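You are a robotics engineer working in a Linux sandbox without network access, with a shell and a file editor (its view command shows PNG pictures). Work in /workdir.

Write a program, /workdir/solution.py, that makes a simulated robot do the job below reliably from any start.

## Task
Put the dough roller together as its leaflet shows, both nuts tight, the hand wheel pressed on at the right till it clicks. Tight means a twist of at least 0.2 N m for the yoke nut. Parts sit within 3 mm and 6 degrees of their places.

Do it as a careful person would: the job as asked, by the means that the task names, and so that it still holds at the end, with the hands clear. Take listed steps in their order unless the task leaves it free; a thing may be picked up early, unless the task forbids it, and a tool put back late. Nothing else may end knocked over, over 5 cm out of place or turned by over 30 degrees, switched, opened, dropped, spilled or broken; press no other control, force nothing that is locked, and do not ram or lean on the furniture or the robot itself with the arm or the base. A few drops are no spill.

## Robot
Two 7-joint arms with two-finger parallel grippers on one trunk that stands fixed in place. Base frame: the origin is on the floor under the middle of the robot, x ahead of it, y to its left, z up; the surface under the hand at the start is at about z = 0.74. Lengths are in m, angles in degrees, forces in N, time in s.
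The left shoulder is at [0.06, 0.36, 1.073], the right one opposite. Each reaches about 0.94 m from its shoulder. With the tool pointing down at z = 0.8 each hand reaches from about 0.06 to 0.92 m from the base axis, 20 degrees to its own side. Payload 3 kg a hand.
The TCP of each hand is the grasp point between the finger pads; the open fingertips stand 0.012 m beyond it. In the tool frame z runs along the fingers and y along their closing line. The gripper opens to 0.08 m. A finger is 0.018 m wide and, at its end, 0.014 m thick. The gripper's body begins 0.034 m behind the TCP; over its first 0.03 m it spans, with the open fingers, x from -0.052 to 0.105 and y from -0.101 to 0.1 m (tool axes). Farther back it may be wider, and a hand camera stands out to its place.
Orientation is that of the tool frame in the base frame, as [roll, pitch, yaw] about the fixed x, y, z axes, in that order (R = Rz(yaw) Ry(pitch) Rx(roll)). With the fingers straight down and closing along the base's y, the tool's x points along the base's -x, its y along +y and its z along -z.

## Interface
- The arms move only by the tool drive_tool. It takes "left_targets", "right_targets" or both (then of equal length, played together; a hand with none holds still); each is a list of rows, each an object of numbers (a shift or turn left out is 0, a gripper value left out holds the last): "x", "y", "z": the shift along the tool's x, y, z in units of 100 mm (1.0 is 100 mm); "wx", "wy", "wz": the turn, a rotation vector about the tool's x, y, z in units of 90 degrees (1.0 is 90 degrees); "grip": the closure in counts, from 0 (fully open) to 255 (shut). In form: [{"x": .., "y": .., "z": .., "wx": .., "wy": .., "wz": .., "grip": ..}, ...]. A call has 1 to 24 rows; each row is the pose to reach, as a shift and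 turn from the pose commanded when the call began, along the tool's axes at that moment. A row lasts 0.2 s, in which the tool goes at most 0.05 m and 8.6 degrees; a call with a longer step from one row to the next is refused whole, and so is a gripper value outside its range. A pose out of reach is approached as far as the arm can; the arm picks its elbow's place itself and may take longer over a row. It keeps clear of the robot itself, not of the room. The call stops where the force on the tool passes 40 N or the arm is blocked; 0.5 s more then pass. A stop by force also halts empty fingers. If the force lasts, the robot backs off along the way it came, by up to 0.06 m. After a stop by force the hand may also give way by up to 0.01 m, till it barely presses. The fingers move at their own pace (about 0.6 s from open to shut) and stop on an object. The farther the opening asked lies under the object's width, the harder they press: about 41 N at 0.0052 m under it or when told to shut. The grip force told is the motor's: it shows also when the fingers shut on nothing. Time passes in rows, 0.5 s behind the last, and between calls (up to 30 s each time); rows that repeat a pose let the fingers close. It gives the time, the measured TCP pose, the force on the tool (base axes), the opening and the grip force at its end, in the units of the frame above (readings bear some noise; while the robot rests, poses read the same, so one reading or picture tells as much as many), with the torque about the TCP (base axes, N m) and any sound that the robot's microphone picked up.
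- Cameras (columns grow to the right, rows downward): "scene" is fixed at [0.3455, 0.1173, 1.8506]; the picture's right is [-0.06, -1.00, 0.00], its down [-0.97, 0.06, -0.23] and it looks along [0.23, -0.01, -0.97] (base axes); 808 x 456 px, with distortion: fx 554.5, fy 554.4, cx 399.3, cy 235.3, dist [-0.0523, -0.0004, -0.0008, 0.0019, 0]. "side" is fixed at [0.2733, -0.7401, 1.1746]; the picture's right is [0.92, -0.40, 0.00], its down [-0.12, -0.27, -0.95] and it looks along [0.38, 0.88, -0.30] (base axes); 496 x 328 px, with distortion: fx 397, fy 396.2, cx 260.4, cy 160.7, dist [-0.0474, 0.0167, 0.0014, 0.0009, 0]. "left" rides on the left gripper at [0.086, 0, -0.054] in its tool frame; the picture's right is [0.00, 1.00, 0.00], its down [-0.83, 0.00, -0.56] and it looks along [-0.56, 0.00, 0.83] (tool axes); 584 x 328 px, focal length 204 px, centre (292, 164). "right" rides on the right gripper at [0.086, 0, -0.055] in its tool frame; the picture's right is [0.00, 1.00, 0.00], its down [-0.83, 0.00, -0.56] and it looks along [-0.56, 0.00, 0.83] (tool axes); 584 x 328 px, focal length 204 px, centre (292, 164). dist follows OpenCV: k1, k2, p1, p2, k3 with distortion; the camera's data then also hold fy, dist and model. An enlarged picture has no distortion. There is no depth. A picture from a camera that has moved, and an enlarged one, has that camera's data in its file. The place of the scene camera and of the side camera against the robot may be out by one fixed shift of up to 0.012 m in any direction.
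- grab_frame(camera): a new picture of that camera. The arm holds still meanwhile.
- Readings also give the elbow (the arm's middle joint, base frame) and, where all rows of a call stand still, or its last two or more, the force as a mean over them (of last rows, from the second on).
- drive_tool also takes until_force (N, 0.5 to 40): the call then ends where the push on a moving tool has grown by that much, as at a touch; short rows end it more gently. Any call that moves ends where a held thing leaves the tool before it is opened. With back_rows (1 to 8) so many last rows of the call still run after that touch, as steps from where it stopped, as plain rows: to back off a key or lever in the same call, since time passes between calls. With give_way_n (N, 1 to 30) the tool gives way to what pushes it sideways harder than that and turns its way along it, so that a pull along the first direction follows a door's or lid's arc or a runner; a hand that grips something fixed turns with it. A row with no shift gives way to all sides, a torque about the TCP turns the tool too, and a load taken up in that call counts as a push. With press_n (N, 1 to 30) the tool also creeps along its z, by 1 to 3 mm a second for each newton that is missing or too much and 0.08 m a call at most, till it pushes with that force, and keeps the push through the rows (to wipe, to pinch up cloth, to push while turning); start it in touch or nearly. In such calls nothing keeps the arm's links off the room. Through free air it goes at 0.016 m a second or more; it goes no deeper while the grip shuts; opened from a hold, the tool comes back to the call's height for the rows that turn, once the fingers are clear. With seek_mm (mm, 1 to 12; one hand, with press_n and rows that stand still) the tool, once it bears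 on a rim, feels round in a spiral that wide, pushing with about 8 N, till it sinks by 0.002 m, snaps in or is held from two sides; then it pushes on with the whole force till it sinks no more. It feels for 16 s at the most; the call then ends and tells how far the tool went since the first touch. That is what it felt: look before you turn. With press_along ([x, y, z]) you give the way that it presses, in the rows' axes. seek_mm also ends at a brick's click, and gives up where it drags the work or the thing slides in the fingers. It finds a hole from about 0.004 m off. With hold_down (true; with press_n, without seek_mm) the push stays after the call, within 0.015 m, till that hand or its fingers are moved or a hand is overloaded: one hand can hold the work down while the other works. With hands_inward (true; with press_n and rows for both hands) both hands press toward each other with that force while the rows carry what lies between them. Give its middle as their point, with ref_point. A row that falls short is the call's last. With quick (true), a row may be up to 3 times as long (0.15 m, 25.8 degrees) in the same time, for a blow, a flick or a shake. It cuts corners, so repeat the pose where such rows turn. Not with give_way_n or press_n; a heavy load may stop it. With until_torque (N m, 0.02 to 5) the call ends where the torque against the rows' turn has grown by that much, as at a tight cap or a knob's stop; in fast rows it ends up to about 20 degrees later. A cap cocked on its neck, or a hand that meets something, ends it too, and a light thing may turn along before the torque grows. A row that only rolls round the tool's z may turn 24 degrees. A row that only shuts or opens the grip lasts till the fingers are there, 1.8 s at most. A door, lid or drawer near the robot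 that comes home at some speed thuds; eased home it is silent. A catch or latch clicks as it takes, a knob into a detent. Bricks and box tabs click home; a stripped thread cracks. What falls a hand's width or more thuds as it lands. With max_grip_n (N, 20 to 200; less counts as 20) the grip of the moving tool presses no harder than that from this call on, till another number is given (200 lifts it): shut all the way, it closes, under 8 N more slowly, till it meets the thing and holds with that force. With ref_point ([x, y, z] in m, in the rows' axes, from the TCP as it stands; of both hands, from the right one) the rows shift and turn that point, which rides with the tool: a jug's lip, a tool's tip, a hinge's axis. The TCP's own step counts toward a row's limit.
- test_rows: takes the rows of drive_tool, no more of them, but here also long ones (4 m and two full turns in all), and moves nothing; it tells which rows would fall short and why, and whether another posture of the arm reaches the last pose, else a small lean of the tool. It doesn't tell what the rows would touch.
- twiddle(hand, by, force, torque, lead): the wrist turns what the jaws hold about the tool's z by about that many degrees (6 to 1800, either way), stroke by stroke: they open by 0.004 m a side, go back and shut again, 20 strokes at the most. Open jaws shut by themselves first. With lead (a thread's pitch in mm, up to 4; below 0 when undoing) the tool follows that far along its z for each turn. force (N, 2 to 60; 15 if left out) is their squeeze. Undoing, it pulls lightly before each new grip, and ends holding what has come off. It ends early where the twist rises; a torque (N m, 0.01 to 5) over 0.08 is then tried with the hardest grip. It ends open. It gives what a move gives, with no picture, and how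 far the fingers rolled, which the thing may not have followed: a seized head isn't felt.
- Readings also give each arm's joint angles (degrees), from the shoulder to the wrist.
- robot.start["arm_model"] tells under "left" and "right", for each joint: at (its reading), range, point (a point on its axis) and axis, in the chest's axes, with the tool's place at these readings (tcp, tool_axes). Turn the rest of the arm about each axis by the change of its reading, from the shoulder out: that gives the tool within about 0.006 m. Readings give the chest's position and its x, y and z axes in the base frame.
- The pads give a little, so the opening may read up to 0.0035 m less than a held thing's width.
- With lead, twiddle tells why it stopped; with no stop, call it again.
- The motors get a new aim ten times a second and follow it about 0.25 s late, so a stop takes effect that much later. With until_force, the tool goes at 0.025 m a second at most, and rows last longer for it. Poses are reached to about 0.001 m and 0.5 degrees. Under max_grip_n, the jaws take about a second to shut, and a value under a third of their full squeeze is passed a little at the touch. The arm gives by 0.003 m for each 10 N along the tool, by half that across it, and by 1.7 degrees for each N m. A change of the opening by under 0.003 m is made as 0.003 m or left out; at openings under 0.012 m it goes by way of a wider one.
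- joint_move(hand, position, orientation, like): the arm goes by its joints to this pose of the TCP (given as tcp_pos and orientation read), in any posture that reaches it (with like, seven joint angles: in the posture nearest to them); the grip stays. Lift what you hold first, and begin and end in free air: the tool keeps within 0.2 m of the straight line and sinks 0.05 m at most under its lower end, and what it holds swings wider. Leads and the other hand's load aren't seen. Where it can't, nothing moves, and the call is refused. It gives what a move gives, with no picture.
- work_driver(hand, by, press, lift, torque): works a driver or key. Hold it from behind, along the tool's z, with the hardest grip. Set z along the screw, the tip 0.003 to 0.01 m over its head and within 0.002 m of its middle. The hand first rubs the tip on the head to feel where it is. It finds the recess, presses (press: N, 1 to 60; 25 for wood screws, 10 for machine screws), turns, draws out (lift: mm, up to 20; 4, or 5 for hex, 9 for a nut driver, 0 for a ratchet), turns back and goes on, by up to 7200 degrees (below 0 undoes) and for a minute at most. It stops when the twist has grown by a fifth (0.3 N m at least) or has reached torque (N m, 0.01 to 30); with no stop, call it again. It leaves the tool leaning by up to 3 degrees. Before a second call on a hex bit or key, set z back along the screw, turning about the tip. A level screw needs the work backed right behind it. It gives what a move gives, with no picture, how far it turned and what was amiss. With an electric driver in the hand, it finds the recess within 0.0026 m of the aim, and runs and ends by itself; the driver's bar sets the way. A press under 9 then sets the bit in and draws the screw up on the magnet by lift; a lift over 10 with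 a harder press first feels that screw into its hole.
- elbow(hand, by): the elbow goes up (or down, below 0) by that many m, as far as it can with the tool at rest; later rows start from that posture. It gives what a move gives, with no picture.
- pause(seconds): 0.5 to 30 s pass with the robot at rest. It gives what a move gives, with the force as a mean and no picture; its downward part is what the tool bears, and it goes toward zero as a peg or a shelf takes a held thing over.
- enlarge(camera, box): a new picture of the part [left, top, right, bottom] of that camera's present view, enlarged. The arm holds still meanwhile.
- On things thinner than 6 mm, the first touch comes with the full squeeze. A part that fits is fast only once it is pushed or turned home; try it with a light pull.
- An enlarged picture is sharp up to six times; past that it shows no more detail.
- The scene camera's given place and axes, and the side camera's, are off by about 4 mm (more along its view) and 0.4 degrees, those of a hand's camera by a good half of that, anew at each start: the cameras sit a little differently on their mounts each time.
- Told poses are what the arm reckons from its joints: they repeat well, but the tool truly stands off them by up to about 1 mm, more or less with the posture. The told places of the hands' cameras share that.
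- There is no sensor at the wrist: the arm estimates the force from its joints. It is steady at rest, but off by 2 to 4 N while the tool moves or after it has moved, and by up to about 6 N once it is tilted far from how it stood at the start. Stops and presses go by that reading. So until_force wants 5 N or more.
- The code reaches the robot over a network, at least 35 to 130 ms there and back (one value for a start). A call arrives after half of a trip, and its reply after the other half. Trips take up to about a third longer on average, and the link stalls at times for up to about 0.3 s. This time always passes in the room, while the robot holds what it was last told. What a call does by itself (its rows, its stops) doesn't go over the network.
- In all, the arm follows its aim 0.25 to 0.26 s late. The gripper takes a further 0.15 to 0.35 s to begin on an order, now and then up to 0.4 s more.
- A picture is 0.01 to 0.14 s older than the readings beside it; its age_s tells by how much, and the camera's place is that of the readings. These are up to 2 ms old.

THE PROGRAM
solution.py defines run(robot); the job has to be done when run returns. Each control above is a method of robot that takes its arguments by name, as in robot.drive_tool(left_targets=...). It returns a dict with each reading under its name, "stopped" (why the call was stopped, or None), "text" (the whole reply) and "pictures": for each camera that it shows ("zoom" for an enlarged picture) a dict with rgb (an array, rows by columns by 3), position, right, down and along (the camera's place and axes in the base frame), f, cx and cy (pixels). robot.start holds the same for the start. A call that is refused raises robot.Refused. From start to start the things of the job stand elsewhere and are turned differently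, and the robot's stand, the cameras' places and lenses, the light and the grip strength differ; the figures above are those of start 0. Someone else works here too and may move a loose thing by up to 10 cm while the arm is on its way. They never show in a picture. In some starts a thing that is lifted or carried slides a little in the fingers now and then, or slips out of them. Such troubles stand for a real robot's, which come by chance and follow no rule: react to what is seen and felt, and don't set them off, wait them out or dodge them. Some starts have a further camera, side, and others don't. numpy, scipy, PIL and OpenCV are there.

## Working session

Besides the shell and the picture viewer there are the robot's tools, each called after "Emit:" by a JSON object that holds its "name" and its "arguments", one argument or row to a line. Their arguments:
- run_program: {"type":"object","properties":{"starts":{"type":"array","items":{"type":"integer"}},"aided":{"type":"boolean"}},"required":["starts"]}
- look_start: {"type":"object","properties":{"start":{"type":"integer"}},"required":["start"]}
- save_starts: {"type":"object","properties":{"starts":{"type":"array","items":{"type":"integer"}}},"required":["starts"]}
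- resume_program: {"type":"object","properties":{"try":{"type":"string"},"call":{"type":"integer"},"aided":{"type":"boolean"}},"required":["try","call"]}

Start 0 reads:
time: 0.0
left_tcp_pos: [0.5065, 0.3783, 1.1471]
left_orientation: [180.0, 0.0, 180.0]
left_wrist_force: [0.0, 0.0, 0.0]
left_torque: [0.0, 0.0, 0.0]
left_width: 0.08
left_grasp_force: 0.2
left_joint angles: [-0.2, -20.1, -1.9, 128.7, -0.7, 71.5, -1.7]
left_elbow: [0.0282, 0.3631, 1.3979]
right_tcp_pos: [0.6122, -0.1696, 1.1544]
right_orientation: [179.9, 0.0, -179.9]
right_wrist_force: [0.0, 0.0, 0.0]
right_torque: [0.0, 0.0, 0.0]
right_width: 0.08
right_grasp_force: 0.2
right_joint angles: [14.6, 3.9, 4.5, 101.4, -0.3, 74.7, 19.1]
right_elbow: [0.159, -0.3282, 1.383]
chest position: [0.0001, 0.0001, 1.0729]
chest axes: [[1.0, 0.0004, 0.0], [-0.0004, 1.0, 0.0], [0.0, 0.0, 1.0]]
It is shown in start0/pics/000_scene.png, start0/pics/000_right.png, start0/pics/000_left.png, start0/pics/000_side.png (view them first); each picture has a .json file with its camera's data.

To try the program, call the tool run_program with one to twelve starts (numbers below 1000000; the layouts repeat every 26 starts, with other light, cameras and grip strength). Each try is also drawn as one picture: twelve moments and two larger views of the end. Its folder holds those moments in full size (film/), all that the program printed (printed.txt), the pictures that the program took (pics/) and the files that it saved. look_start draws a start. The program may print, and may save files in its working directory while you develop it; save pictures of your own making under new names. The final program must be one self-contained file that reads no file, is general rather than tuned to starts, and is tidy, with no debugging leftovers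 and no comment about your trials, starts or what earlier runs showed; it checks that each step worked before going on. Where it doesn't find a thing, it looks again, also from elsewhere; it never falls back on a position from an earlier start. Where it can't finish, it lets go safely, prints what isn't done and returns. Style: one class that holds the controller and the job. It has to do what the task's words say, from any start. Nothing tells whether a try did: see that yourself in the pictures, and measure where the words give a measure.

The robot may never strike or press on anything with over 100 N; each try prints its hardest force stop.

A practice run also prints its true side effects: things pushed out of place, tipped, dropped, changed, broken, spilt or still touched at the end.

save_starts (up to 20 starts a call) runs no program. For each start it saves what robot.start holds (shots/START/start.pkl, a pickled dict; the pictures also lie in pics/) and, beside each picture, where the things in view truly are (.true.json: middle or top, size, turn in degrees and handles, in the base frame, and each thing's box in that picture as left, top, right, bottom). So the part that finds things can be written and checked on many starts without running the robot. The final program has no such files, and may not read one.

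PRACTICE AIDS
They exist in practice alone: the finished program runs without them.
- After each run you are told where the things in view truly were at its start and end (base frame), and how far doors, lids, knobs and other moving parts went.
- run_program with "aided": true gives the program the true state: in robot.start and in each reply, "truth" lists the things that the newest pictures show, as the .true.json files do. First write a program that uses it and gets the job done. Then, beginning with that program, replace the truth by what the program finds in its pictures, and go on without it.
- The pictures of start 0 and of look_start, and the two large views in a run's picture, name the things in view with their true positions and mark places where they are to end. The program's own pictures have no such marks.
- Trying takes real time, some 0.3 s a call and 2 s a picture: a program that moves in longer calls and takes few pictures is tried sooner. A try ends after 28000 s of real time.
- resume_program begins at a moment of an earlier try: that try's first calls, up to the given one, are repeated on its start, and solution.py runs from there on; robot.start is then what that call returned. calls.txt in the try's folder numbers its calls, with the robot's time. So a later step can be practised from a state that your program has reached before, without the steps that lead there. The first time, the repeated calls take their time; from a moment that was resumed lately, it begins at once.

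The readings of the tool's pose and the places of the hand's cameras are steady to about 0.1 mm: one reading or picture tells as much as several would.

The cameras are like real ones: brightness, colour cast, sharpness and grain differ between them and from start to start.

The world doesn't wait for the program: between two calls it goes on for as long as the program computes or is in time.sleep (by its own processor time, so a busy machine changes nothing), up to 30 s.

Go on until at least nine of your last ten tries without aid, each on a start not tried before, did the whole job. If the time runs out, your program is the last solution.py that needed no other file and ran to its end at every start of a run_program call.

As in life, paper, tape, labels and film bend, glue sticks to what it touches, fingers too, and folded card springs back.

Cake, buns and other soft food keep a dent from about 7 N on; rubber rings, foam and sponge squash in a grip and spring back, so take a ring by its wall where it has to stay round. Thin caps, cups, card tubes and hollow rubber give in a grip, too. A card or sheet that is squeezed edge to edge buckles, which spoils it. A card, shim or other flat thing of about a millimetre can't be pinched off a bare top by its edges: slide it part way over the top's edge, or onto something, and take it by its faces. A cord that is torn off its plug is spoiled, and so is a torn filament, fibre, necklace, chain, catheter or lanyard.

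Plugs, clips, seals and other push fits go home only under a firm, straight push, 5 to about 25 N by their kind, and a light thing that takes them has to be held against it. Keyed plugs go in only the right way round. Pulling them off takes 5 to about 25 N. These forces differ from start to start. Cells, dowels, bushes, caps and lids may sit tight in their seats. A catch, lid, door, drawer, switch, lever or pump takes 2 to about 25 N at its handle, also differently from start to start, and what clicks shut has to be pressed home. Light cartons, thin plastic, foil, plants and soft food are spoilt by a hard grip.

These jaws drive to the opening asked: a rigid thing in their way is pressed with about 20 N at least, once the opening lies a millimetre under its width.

```bash
cd /workdir; ls -laR . | head -50; cat start0/pics/*.json; nproc; free -g; python3 -c "import cv2, scipy, numpy; print(cv2.__version__, scipy.__version__, numpy.__version__)"
```

```text
.:
total 16
drwxr-xr-x  4 agent agent 4096 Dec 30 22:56 .
drwxr-xr-x 22 root  root  4096 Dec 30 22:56 ..
drwxr-xr-x  2 agent agent 4096 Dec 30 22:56 pics
drwxr-xr-x  3 agent agent 4096 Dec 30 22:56 start0

./pics:
total 8
drwxr-xr-x 2 agent agent 4096 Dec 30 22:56 .
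drwxr-xr-x 4 agent agent 4096 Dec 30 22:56 ..

./start0:
total 12
drwxr-xr-x 3 agent agent 4096 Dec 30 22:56 .
drwxr-xr-x 4 agent agent 4096 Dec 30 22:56 ..
drwxr-xr-x 2 agent agent 4096 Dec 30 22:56 pics

./start0/pics:
total 1408
drwxr-xr-x 2 agent agent   4096 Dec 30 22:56 .
drwxr-xr-x 3 agent agent   4096 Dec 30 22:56 ..
-rw-r--r-- 1 agent agent    191 Jan  1  1970 000_left.json
-rw-r--r-- 1 agent agent 321803 Jan  1  1970 000_left.png
-rw-r--r-- 1 agent agent    193 Jan  1  1970 000_right.json
-rw-r--r-- 1 agent agent 268580 Jan  1  1970 000_right.png
-rw-r--r-- 1 agent agent    278 Jan  1  1970 000_scene.json
-rw-r--r-- 1 agent agent 563946 Jan  1  1970 000_scene.png
-rw-r--r-- 1 agent agent    277 Jan  1  1970 000_side.json
-rw-r--r-- 1 agent agent 257589 Jan  1  1970 000_side.png
{"position": [0.4206, 0.3776, 1.2014], "right": [-0.0001, 1.0, 0.0], "down": [0.8272, 0.0001, 0.5618], "along": [0.5618, 0.0001, -0.8272], "f": 204.3, "cx": 292.0, "cy": 164.0, "age_s": 0.03}{"position": [0.5269, -0.17, 1.2085], "right": [-0.0009, 1.0, 0.0008], "down": [0.8275, 0.0003, 0.5615], "along": [0.5615, 0.0012, -0.8275], "f": 204.3, "cx": 292.0, "cy": 164.0, "age_s": 0.03}{"position": [0.3455, 0.1173, 1.8506], "right": [-0.0611, -0.9981, 0.0], "down": [-0.9717, 0.0595, -0.2285], "along": [0.2281, -0.014, -0.9735], "f": 554.5, "cx": 399.3, "cy": 235.3, "fy": 554.4, "dist": [-0.0523, -0.0004, -0.0008, 0.0019, 0], "model": "radial", "age_s": 0.022}{"position": [0.2733, -0.7401, 1.1746], "right": [0.9173, -0.3981, 0.0], "down": [-0.1191, -0.2743, -0.9542], "along": [0.3799, 0.8754, -0.2991], "f": 397.0, "cx": 260.4, "cy": 160.7, "fy": 396.2, "dist": [-0.0474, 0.0167, 0.0014, 0.0009, 0], "model": "radial", "age_s": 0.028}2
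               total        used        free      shared  buff/cache   available
Mem:               3           0           3           0           0           3
Swap:              0           0           0
4.12.0 1.16.1 2.3.5
```

View /workdir/start0/pics/000_scene.png

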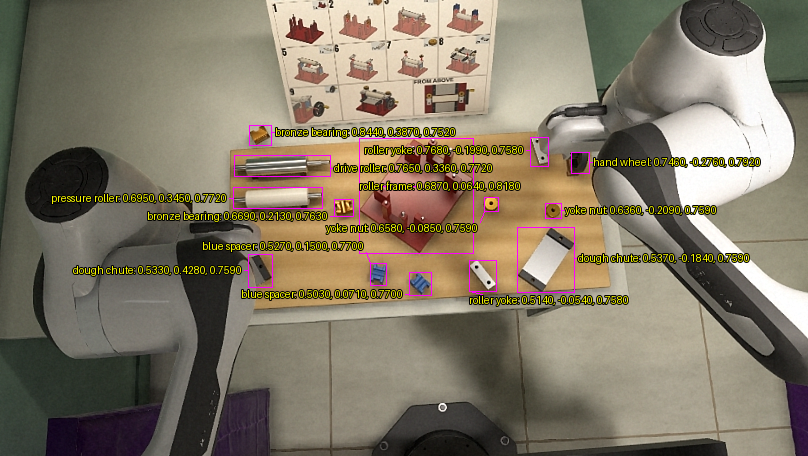

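View /workdir/start0/pics/000_right.png

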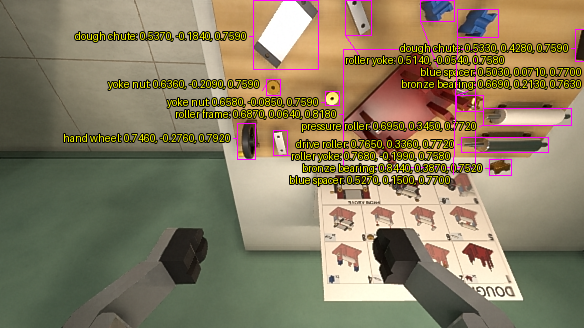

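View /workdir/start0/pics/000_left.png

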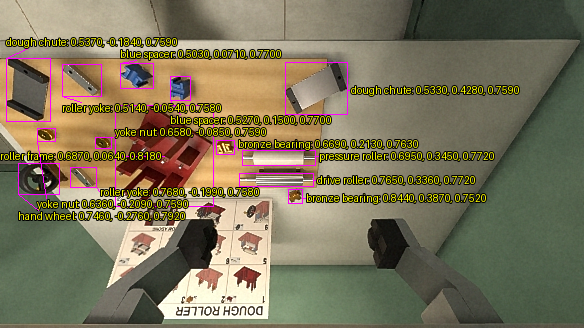

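View /workdir/start0/pics/000_side.png

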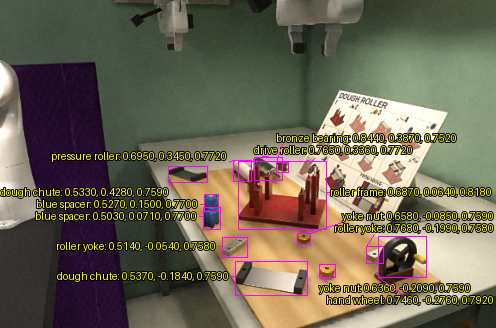

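Emit:
{"name": "save_starts", "arguments": {
  "starts": [0,1,2,3,4,5,6,7,8,9,10,11,12]
}}

```text
shots/0: start.pkl, pics/000_scene.true.json, pics/000_right.true.json, pics/000_left.true.json, pics/000_side.true.json
shots/1: start.pkl, pics/000_scene.true.json, pics/000_right.true.json, pics/000_left.true.json, pics/000_side.true.json
shots/2: start.pkl, pics/000_scene.true.json, pics/000_right.true.json, pics/000_left.true.json, pics/000_side.true.json
shots/3: start.pkl, pics/000_scene.true.json, pics/000_right.true.json, pics/000_left.true.json, pics/000_side.true.json
shots/4: start.pkl, pics/000_scene.true.json, pics/000_right.true.json, pics/000_left.true.json, pics/000_side.true.json
shots/5: start.pkl, pics/000_scene.true.json, pics/000_right.true.json, pics/000_left.true.json, pics/000_side.true.json
shots/6: start.pkl, pics/000_scene.true.json, pics/000_right.true.json, pics/000_left.true.json, pics/000_side.true.json
shots/7: start.pkl, pics/000_scene.true.json, pics/000_right.true.json, pics/000_left.true.json, pics/000_side.true.json
shots/8: start.pkl, pics/000_scene.true.json, pics/000_right.true.json, pics/000_left.true.json, pics/000_side.true.json
shots/9: start.pkl, pics/000_scene.true.json, pics/000_right.true.json, pics/000_left.true.json, pics/000_side.true.json
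shots/10: start.pkl, pics/000_scene.true.json, pics/000_right.true.json, pics/000_left.true.json, pics/000_side.true.json
shots/11: start.pkl, pics/000_scene.true.json, pics/000_right.true.json, pics/000_left.true.json, pics/000_side.true.json
shots/12: start.pkl, pics/000_scene.true.json, pics/000_right.true.json, pics/000_left.true.json, pics/000_side.true.json
```

```bash
cd /workdir; cat > solution.py <<'EOF'
import numpy as np, pickle
from PIL import Image
def run(robot):
    s = robot.start
    print({k:(v if k!='pictures' else list(v)) for k,v in s.items()})
    print([m for m in dir(robot)])
    for i,(cam,box) in enumerate([("scene",[260,0,500,130]),("scene",[265,0,385,65]),("scene",[375,0,495,65]),("scene",[275,40,395,130]),("scene",[380,40,500,130]),("side",[310,80,460,220]),("scene",[345,130,485,260]),("side",[230,150,340,235])]):
        r = robot.enlarge(camera=cam, box=box)
        print({k:(v if k!='pictures' else {c:{kk:(vv if kk!='rgb' else vv.shape) for kk,vv in p.items()} for c,p in v.items()}) for k,v in r.items()})
EOF
```

```text
(no output)
```

Emit:
{"name": "run_program", "arguments": {
  "starts": [0],
  "aided": true
}}

```text
start 0: the program ran to its end; ended at 1 s after 8 calls; force stops 0; side effects: none; picture: runs/002_start0/film.png
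truly, at the start (base frame, m): roller frame middle [0.687, 0.064, 0.818], turned 141.0 degrees; drive roller middle [0.765, 0.336, 0.772], turned 0.0 degrees; pressure roller middle [0.695, 0.345, 0.772], turned 0.0 degrees; bronze bearing middle [0.844, 0.387, 0.752], turned -153.0 degrees; blue spacer middle [0.503, 0.071, 0.77], turned 132.0 degrees; roller yoke middle [0.768, -0.199, 0.758], turned -80.0 degrees; dough chute middle [0.533, 0.428, 0.759], turned 118.0 degrees; bronze bearing middle [0.669, 0.213, 0.763], turned -171.0 degrees; blue spacer middle [0.527, 0.15, 0.77], turned -107.0 degrees; roller yoke middle [0.514, -0.054, 0.758], turned 123.0 degrees; dough chute middle [0.537, -0.184, 0.759], turned -40.0 degrees; yoke nut middle [0.658, -0.085, 0.759], turned -29.0 degrees; yoke nut middle [0.636, -0.209, 0.759], turned -163.0 degrees; hand wheel middle [0.746, -0.276, 0.792], turned 180.0 degrees
truly, at the end (base frame, m): roller frame middle [0.687, 0.064, 0.818], turned 141.0 degrees; drive roller middle [0.765, 0.336, 0.772], turned 0.0 degrees; pressure roller middle [0.695, 0.345, 0.772], turned 0.0 degrees; bronze bearing middle [0.844, 0.387, 0.752], turned -153.0 degrees; blue spacer middle [0.503, 0.071, 0.77], turned 132.0 degrees; roller yoke middle [0.768, -0.199, 0.758], turned -80.0 degrees; dough chute middle [0.533, 0.428, 0.759], turned 118.0 degrees; bronze bearing middle [0.669, 0.213, 0.763], turned -171.0 degrees; blue spacer middle [0.527, 0.15, 0.77], turned -107.0 degrees; roller yoke middle [0.514, -0.054, 0.758], turned 123.0 degrees; dough chute middle [0.537, -0.184, 0.759], turned -40.0 degrees; yoke nut middle [0.658, -0.085, 0.759], turned -29.0 degrees; yoke nut middle [0.636, -0.209, 0.759], turned -163.0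 degrees; hand wheel middle [0.746, -0.276, 0.792], turned 180.0 degrees
': 349.2, 'cy': 368.6, 'age_s': 0.036, 'rgb': (455, 808, 3)}}}
{'stopped': None, 'text': '3.80 times; it has an f, cx and cy of its own', '3.80 times; it has an f, cx and cy of its own': '', 'truth': [{'name': 'roller frame', 'centre': [0.687, 0.064, 0.818], 'size': [0.19, 0.15, 0.132], 'yaw': 141.0, 'tilt': 0, 'foot_top_z': [0.752, 0.884]}, {'name': 'drive roller', 'centre': [0.765, 0.336, 0.772], 'size': [0.036, 0.036, 0.198], 'yaw': 0.0, 'tilt': 90, 'foot_top_z': [0.754, 0.79]}, {'name': 'pressure roller', 'centre': [0.695, 0.345, 0.772], 'size': [0.036, 0.036, 0.18], 'yaw': 0.0, 'tilt': 90, 'foot_top_z': [0.754, 0.79]}, {'name': 'bronze bearing', 'centre': [0.844, 0.387, 0.752], 'size': [0.024, 0.034, 0.022], 'yaw': -153.0, 'tilt': 90, 'foot_top_z': [0.74, 0.764]}, {'name': 'blue spacer', 'centre': [0.503, 0.071, 0.77], 'size': [0.024, 0.034, 0.037], 'yaw': 132.0, 'tilt': 0, 'foot_top_z': [0.752, 0.789]}, {'name': 'roller yoke', 'centre': [0.768, -0.199, 0.758], 'size': [0.02, 0.06, 0.012], 'yaw': -80.0, 'tilt': 0, 'foot_top_z': [0.752, 0.764]}, {'name': 'dough chute', 'centre': [0.533, 0.428, 0.759], 'size': [0.118, 0.056, 0.014], 'yaw': 118.0, 'tilt': 0, 'foot_top_z': [0.752, 0.766]}, {'name': 'bronze bearing', 'centre': [0.669, 0.213, 0.763], 'size': [0.024, 0.034, 0.022], 'yaw': -171.0, 'tilt': 0, 'foot_top_z': [0.752, 0.774]}, {'name': 'blue spacer', 'centre': [0.527, 0.15, 0.77], 'size': [0.024, 0.034, 0.037], 'yaw': -107.0, 'tilt': 0, 'foot_top_z': [0.752, 0.789]}, {'name': 'roller yoke', 'centre': [0.514, -0.054, 0.758], 'size': [0.02, 0.06, 0.012], 'yaw': 123.0, 'tilt': 0, 'foot_top_z': [0.752, 0.764]}, {'name': 'dough chute', 'centre': [0.537, -0.184, 0.759], 'size': [0.118, 0.056, 0.014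], 'yaw': -40.0, 'tilt': 0, 'foot_top_z': [0.752, 0.766]}, {'name': 'yoke nut', 'centre': [0.658, -0.085, 0.759], 'size': [0.028, 0.028, 0.014], 'yaw': -29.0, 'tilt': 0, 'foot_top_z': [0.752, 0.766]}, {'name': 'yoke nut', 'centre': [0.636, -0.209, 0.759], 'size': [0.028, 0.028, 0.014], 'yaw': -163.0, 'tilt': 0, 'foot_top_z': [0.752, 0.766]}, {'name': 'hand wheel', 'centre': [0.746, -0.276, 0.792], 'size': [0.08, 0.08, 0.043], 'yaw': 180.0, 'tilt': 90, 'foot_top_z': [0.751, 0.833]}], 'pictures': {'zoom': {'position': array([ 0.2733, -0.7401,  1.1746]), 'right': array([ 0.9173, -0.3981,  0.    ]), 'down': array([-0.1191, -0.2743, -0.9542]), 'along': array([ 0.3799,  0.8754, -0.2991]), 'f': 1508.3, 'cx': 154.2, 'cy': 40.8, 'age_s': 0.045, 'rgb': (324, 496, 3)}}}
```

```bash
cd /workdir; ls -R runs | head -60; head -c 3000 runs/002_start0/printed.txt; cat runs/002_start0/calls.txt; cat shots/0/pics/000_scene.true.json
```

```text
runs:
002_start0

runs/002_start0:
calls.txt
film
film.png
pics
printed.txt
solution.py

runs/002_start0/film:
00_0s.png
01_0s.png
02_0s.png
03_0s.png
04_0s.png
05_0s.png
06_1s.png
07_1s.png
08_1s.png
09_1s.png
10_1s.png
11_1s.png

runs/002_start0/pics:
000_left.json
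000_left.png
000_right.json
000_right.png
000_scene.json
000_scene.png
000_side.json
000_side.png
001_zoom.json
001_zoom.png
002_zoom.json
002_zoom.png
003_zoom.json
003_zoom.png
004_zoom.json
004_zoom.png
005_zoom.json
005_zoom.png
006_zoom.json
006_zoom.png
007_zoom.json
007_zoom.png
008_zoom.json
008_zoom.png
{'stopped': None, 'text': 'time: 0.0\nleft_tcp_pos: [0.5065, 0.3783, 1.1471]\nleft_orientation: [180.0, 0.0, 180.0]\nleft_wrist_force: [0.0, 0.0, 0.0]\nleft_torque: [0.0, 0.0, 0.0]\nleft_width: 0.08\nleft_grasp_force: 0.2\nleft_joint angles: [-0.2, -20.1, -1.9, 128.7, -0.7, 71.5, -1.7]\nleft_elbow: [0.0282, 0.3631, 1.3979]\nright_tcp_pos: [0.6122, -0.1696, 1.1544]\nright_orientation: [179.9, 0.0, -179.9]\nright_wrist_force: [0.0, 0.0, 0.0]\nright_torque: [0.0, 0.0, 0.0]\nright_width: 0.08\nright_grasp_force: 0.2\nright_joint angles: [14.6, 3.9, 4.5, 101.4, -0.3, 74.7, 19.1]\nright_elbow: [0.159, -0.3282, 1.383]\nchest position: [0.0001, 0.0001, 1.0729]\nchest axes: [[1.0, 0.0004, 0.0], [-0.0004, 1.0, 0.0], [0.0, 0.0, 1.0]]', 'time': 0.0, 'left_tcp_pos': [0.5065, 0.3783, 1.1471], 'left_orientation': [180.0, 0.0, 180.0], 'left_wrist_force': [0.0, 0.0, 0.0], 'left_torque': [0.0, 0.0, 0.0], 'left_width': 0.08, 'left_grasp_force': 0.2, 'left_joint angles': [-0.2, -20.1, -1.9, 128.7, -0.7, 71.5, -1.7], 'left_elbow': [0.0282, 0.3631, 1.3979], 'right_tcp_pos': [0.6122, -0.1696, 1.1544], 'right_orientation': [179.9, 0.0, -179.9], 'right_wrist_force': [0.0, 0.0, 0.0], 'right_torque': [0.0, 0.0, 0.0], 'right_width': 0.08, 'right_grasp_force': 0.2, 'right_joint angles': [14.6, 3.9, 4.5, 101.4, -0.3, 74.7, 19.1], 'right_elbow': [0.159, -0.3282, 1.383], 'chest position': [0.0001, 0.0001, 1.0729], 'chest axes': [[1.0, 0.0004, 0.0], [-0.0004, 1.0, 0.0], [0.0, 0.0, 1.0]], 'truth':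 [{'name': 'roller frame', 'centre': [0.687, 0.064, 0.818], 'size': [0.19, 0.15, 0.132], 'yaw': 141.0, 'tilt': 0, 'foot_top_z': [0.752, 0.884]}, {'name': 'drive roller', 'centre': [0.765, 0.336, 0.772], 'size': [0.036, 0.036, 0.198], 'yaw': 0.0, 'tilt': 90, 'foot_top_z': [0.754, 0.79]}, {'name': 'pressure roller', 'centre': [0.695, 0.345, 0.772], 'size': [0.036, 0.036, 0.18], 'yaw': 0.0, 'tilt': 90, 'foot_top_z': [0.754, 0.79]}, {'name': 'bronze bearing', 'centre': [0.844, 0.387, 0.752], 'size': [0.024, 0.034, 0.022], 'yaw': -153.0, 'tilt': 90, 'foot_top_z': [0.74, 0.764]}, {'name': 'blue spacer', 'centre': [0.503, 0.071, 0.77], 'size': [0.024, 0.034, 0.037], 'yaw': 132.0, 'tilt': 0, 'foot_top_z': [0.752, 0.789]}, {'name': 'roller yoke', 'centre': [0.768, -0.199, 0.758], 'size': [0.02, 0.06, 0.012], 'yaw': -80.0, 'tilt': 0, 'foot_top_z': [0.752, 0.764]}, {'name': 'dough chute', 'centre': [0.533, 0.428, 0.759], 'size': [0.118, 0.056, 0.014], 'yaw': 118.0, 'tilt': 0, 'foot_top_z': [0.752, 0.766]}, {'name': 'bronze bearing', 'centre': [0.669, 0.213, 0.763], 'size': [0.024, 0.034, 0.022], 'yaw': -171.0, 'tilt': 0, 'foot_top_z': [0.752, 0.774]}, {'name': 'blue spacer', 'centre': [0.527, 0.15, 0.77], 'size': [0.024, 0.034, 0.037], 'yaw': -107.0, 'tilt': 0, 'foot_top_z': [0.752, 0.789]}, {'name': 'roller yoke', 'centre': [0.514, -0.054, 0.758], 'size': [0.02, 0.06, 0.012], 'yaw': 123.0, 'tilt': 0, 'foot_top_z': [0.752, 0.764]}, {'name': 'dough chute', 'centre': [0.537, -0.184, 0.759], 'size': [1 0.1 s enlarge
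2 0.1 s enlarge
3 0.2 s enlarge
4 0.3 s enlarge
5 0.3 s enlarge
6 0.4 s enlarge
7 0.5 s enlarge
8 0.6 s enlarge
{"time_s": 0.0, "things": [{"name": "roller frame", "centre": [0.687, 0.064, 0.818], "size": [0.19, 0.15, 0.132], "yaw": 141.0, "tilt": 0, "foot_top_z": [0.752, 0.884], "box": [359, 138, 473, 253]}, {"name": "drive roller", "centre": [0.765, 0.336, 0.772], "size": [0.036, 0.036, 0.198], "yaw": 0.0, "tilt": 90, "foot_top_z": [0.754, 0.79], "box": [234, 155, 330, 176]}, {"name": "pressure roller", "centre": [0.695, 0.345, 0.772], "size": [0.036, 0.036, 0.18], "yaw": 0.0, "tilt": 90, "foot_top_z": [0.754, 0.79], "box": [233, 187, 322, 208]}, {"name": "bronze bearing", "centre": [0.844, 0.387, 0.752], "size": [0.024, 0.034, 0.022], "yaw": -153.0, "tilt": 90, "foot_top_z": [0.74, 0.764], "box": [249, 125, 271, 145]}, {"name": "blue spacer", "centre": [0.503, 0.071, 0.77], "size": [0.024, 0.034, 0.037], "yaw": 132.0, "tilt": 0, "foot_top_z": [0.752, 0.789], "box": [409, 272, 431, 295]}, {"name": "roller yoke", "centre": [0.768, -0.199, 0.758], "size": [0.02, 0.06, 0.012], "yaw": -80.0, "tilt": 0, "foot_top_z": [0.752, 0.764], "box": [530, 137, 548, 166]}, {"name": "dough chute", "centre": [0.533, 0.428, 0.759], "size": [0.118, 0.056, 0.014], "yaw": 118.0, "tilt": 0, "foot_top_z": [0.752, 0.766], "box": [248, 254, 272, 287]}, {"name": "bronze bearing", "centre": [0.669, 0.213, 0.763], "size": [0.024, 0.034, 0.022], "yaw": -171.0, "tilt": 0, "foot_top_z": [0.752, 0.774], "box": [334, 199, 353, 216]}, {"name": "blue spacer", "centre": [0.527, 0.15, 0.77], "size": [0.024, 0.034, 0.037], "yaw": -107.0, "tilt": 0, "foot_top_z": [0.752, 0.789], "box": [370, 263, 386, 285]}, {"name": "roller yoke", "centre": [0.514, -0.054, 0.758], "size": [0.02, 0.06, 0.012], "yaw": 123.0,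 "tilt": 0, "foot_top_z": [0.752, 0.764], "box": [469, 260, 496, 291]}, {"name": "dough chute", "centre": [0.537, -0.184, 0.759], "size": [0.118, 0.056, 0.014], "yaw": -40.0, "tilt": 0, "foot_top_z": [0.752, 0.766], "box": [517, 227, 574, 292]}, {"name": "yoke nut", "centre": [0.658, -0.085, 0.759], "size": [0.028, 0.028, 0.014], "yaw": -29.0, "tilt": 0, "foot_top_z": [0.752, 0.766], "box": [484, 197, 498, 211]}, {"name": "yoke nut", "centre": [0.636, -0.209, 0.759], "size": [0.028, 0.028, 0.014], "yaw": -163.0, "tilt": 0, "foot_top_z": [0.752, 0.766], "box": [545, 203, 561, 218]}, {"name": "hand wheel", "centre": [0.746, -0.276, 0.792], "size": [0.08, 0.08, 0.043], "yaw": 180.0, "tilt": 90, "foot_top_z": [0.751, 0.833], "box": [571, 152, 589, 173]}]}
```

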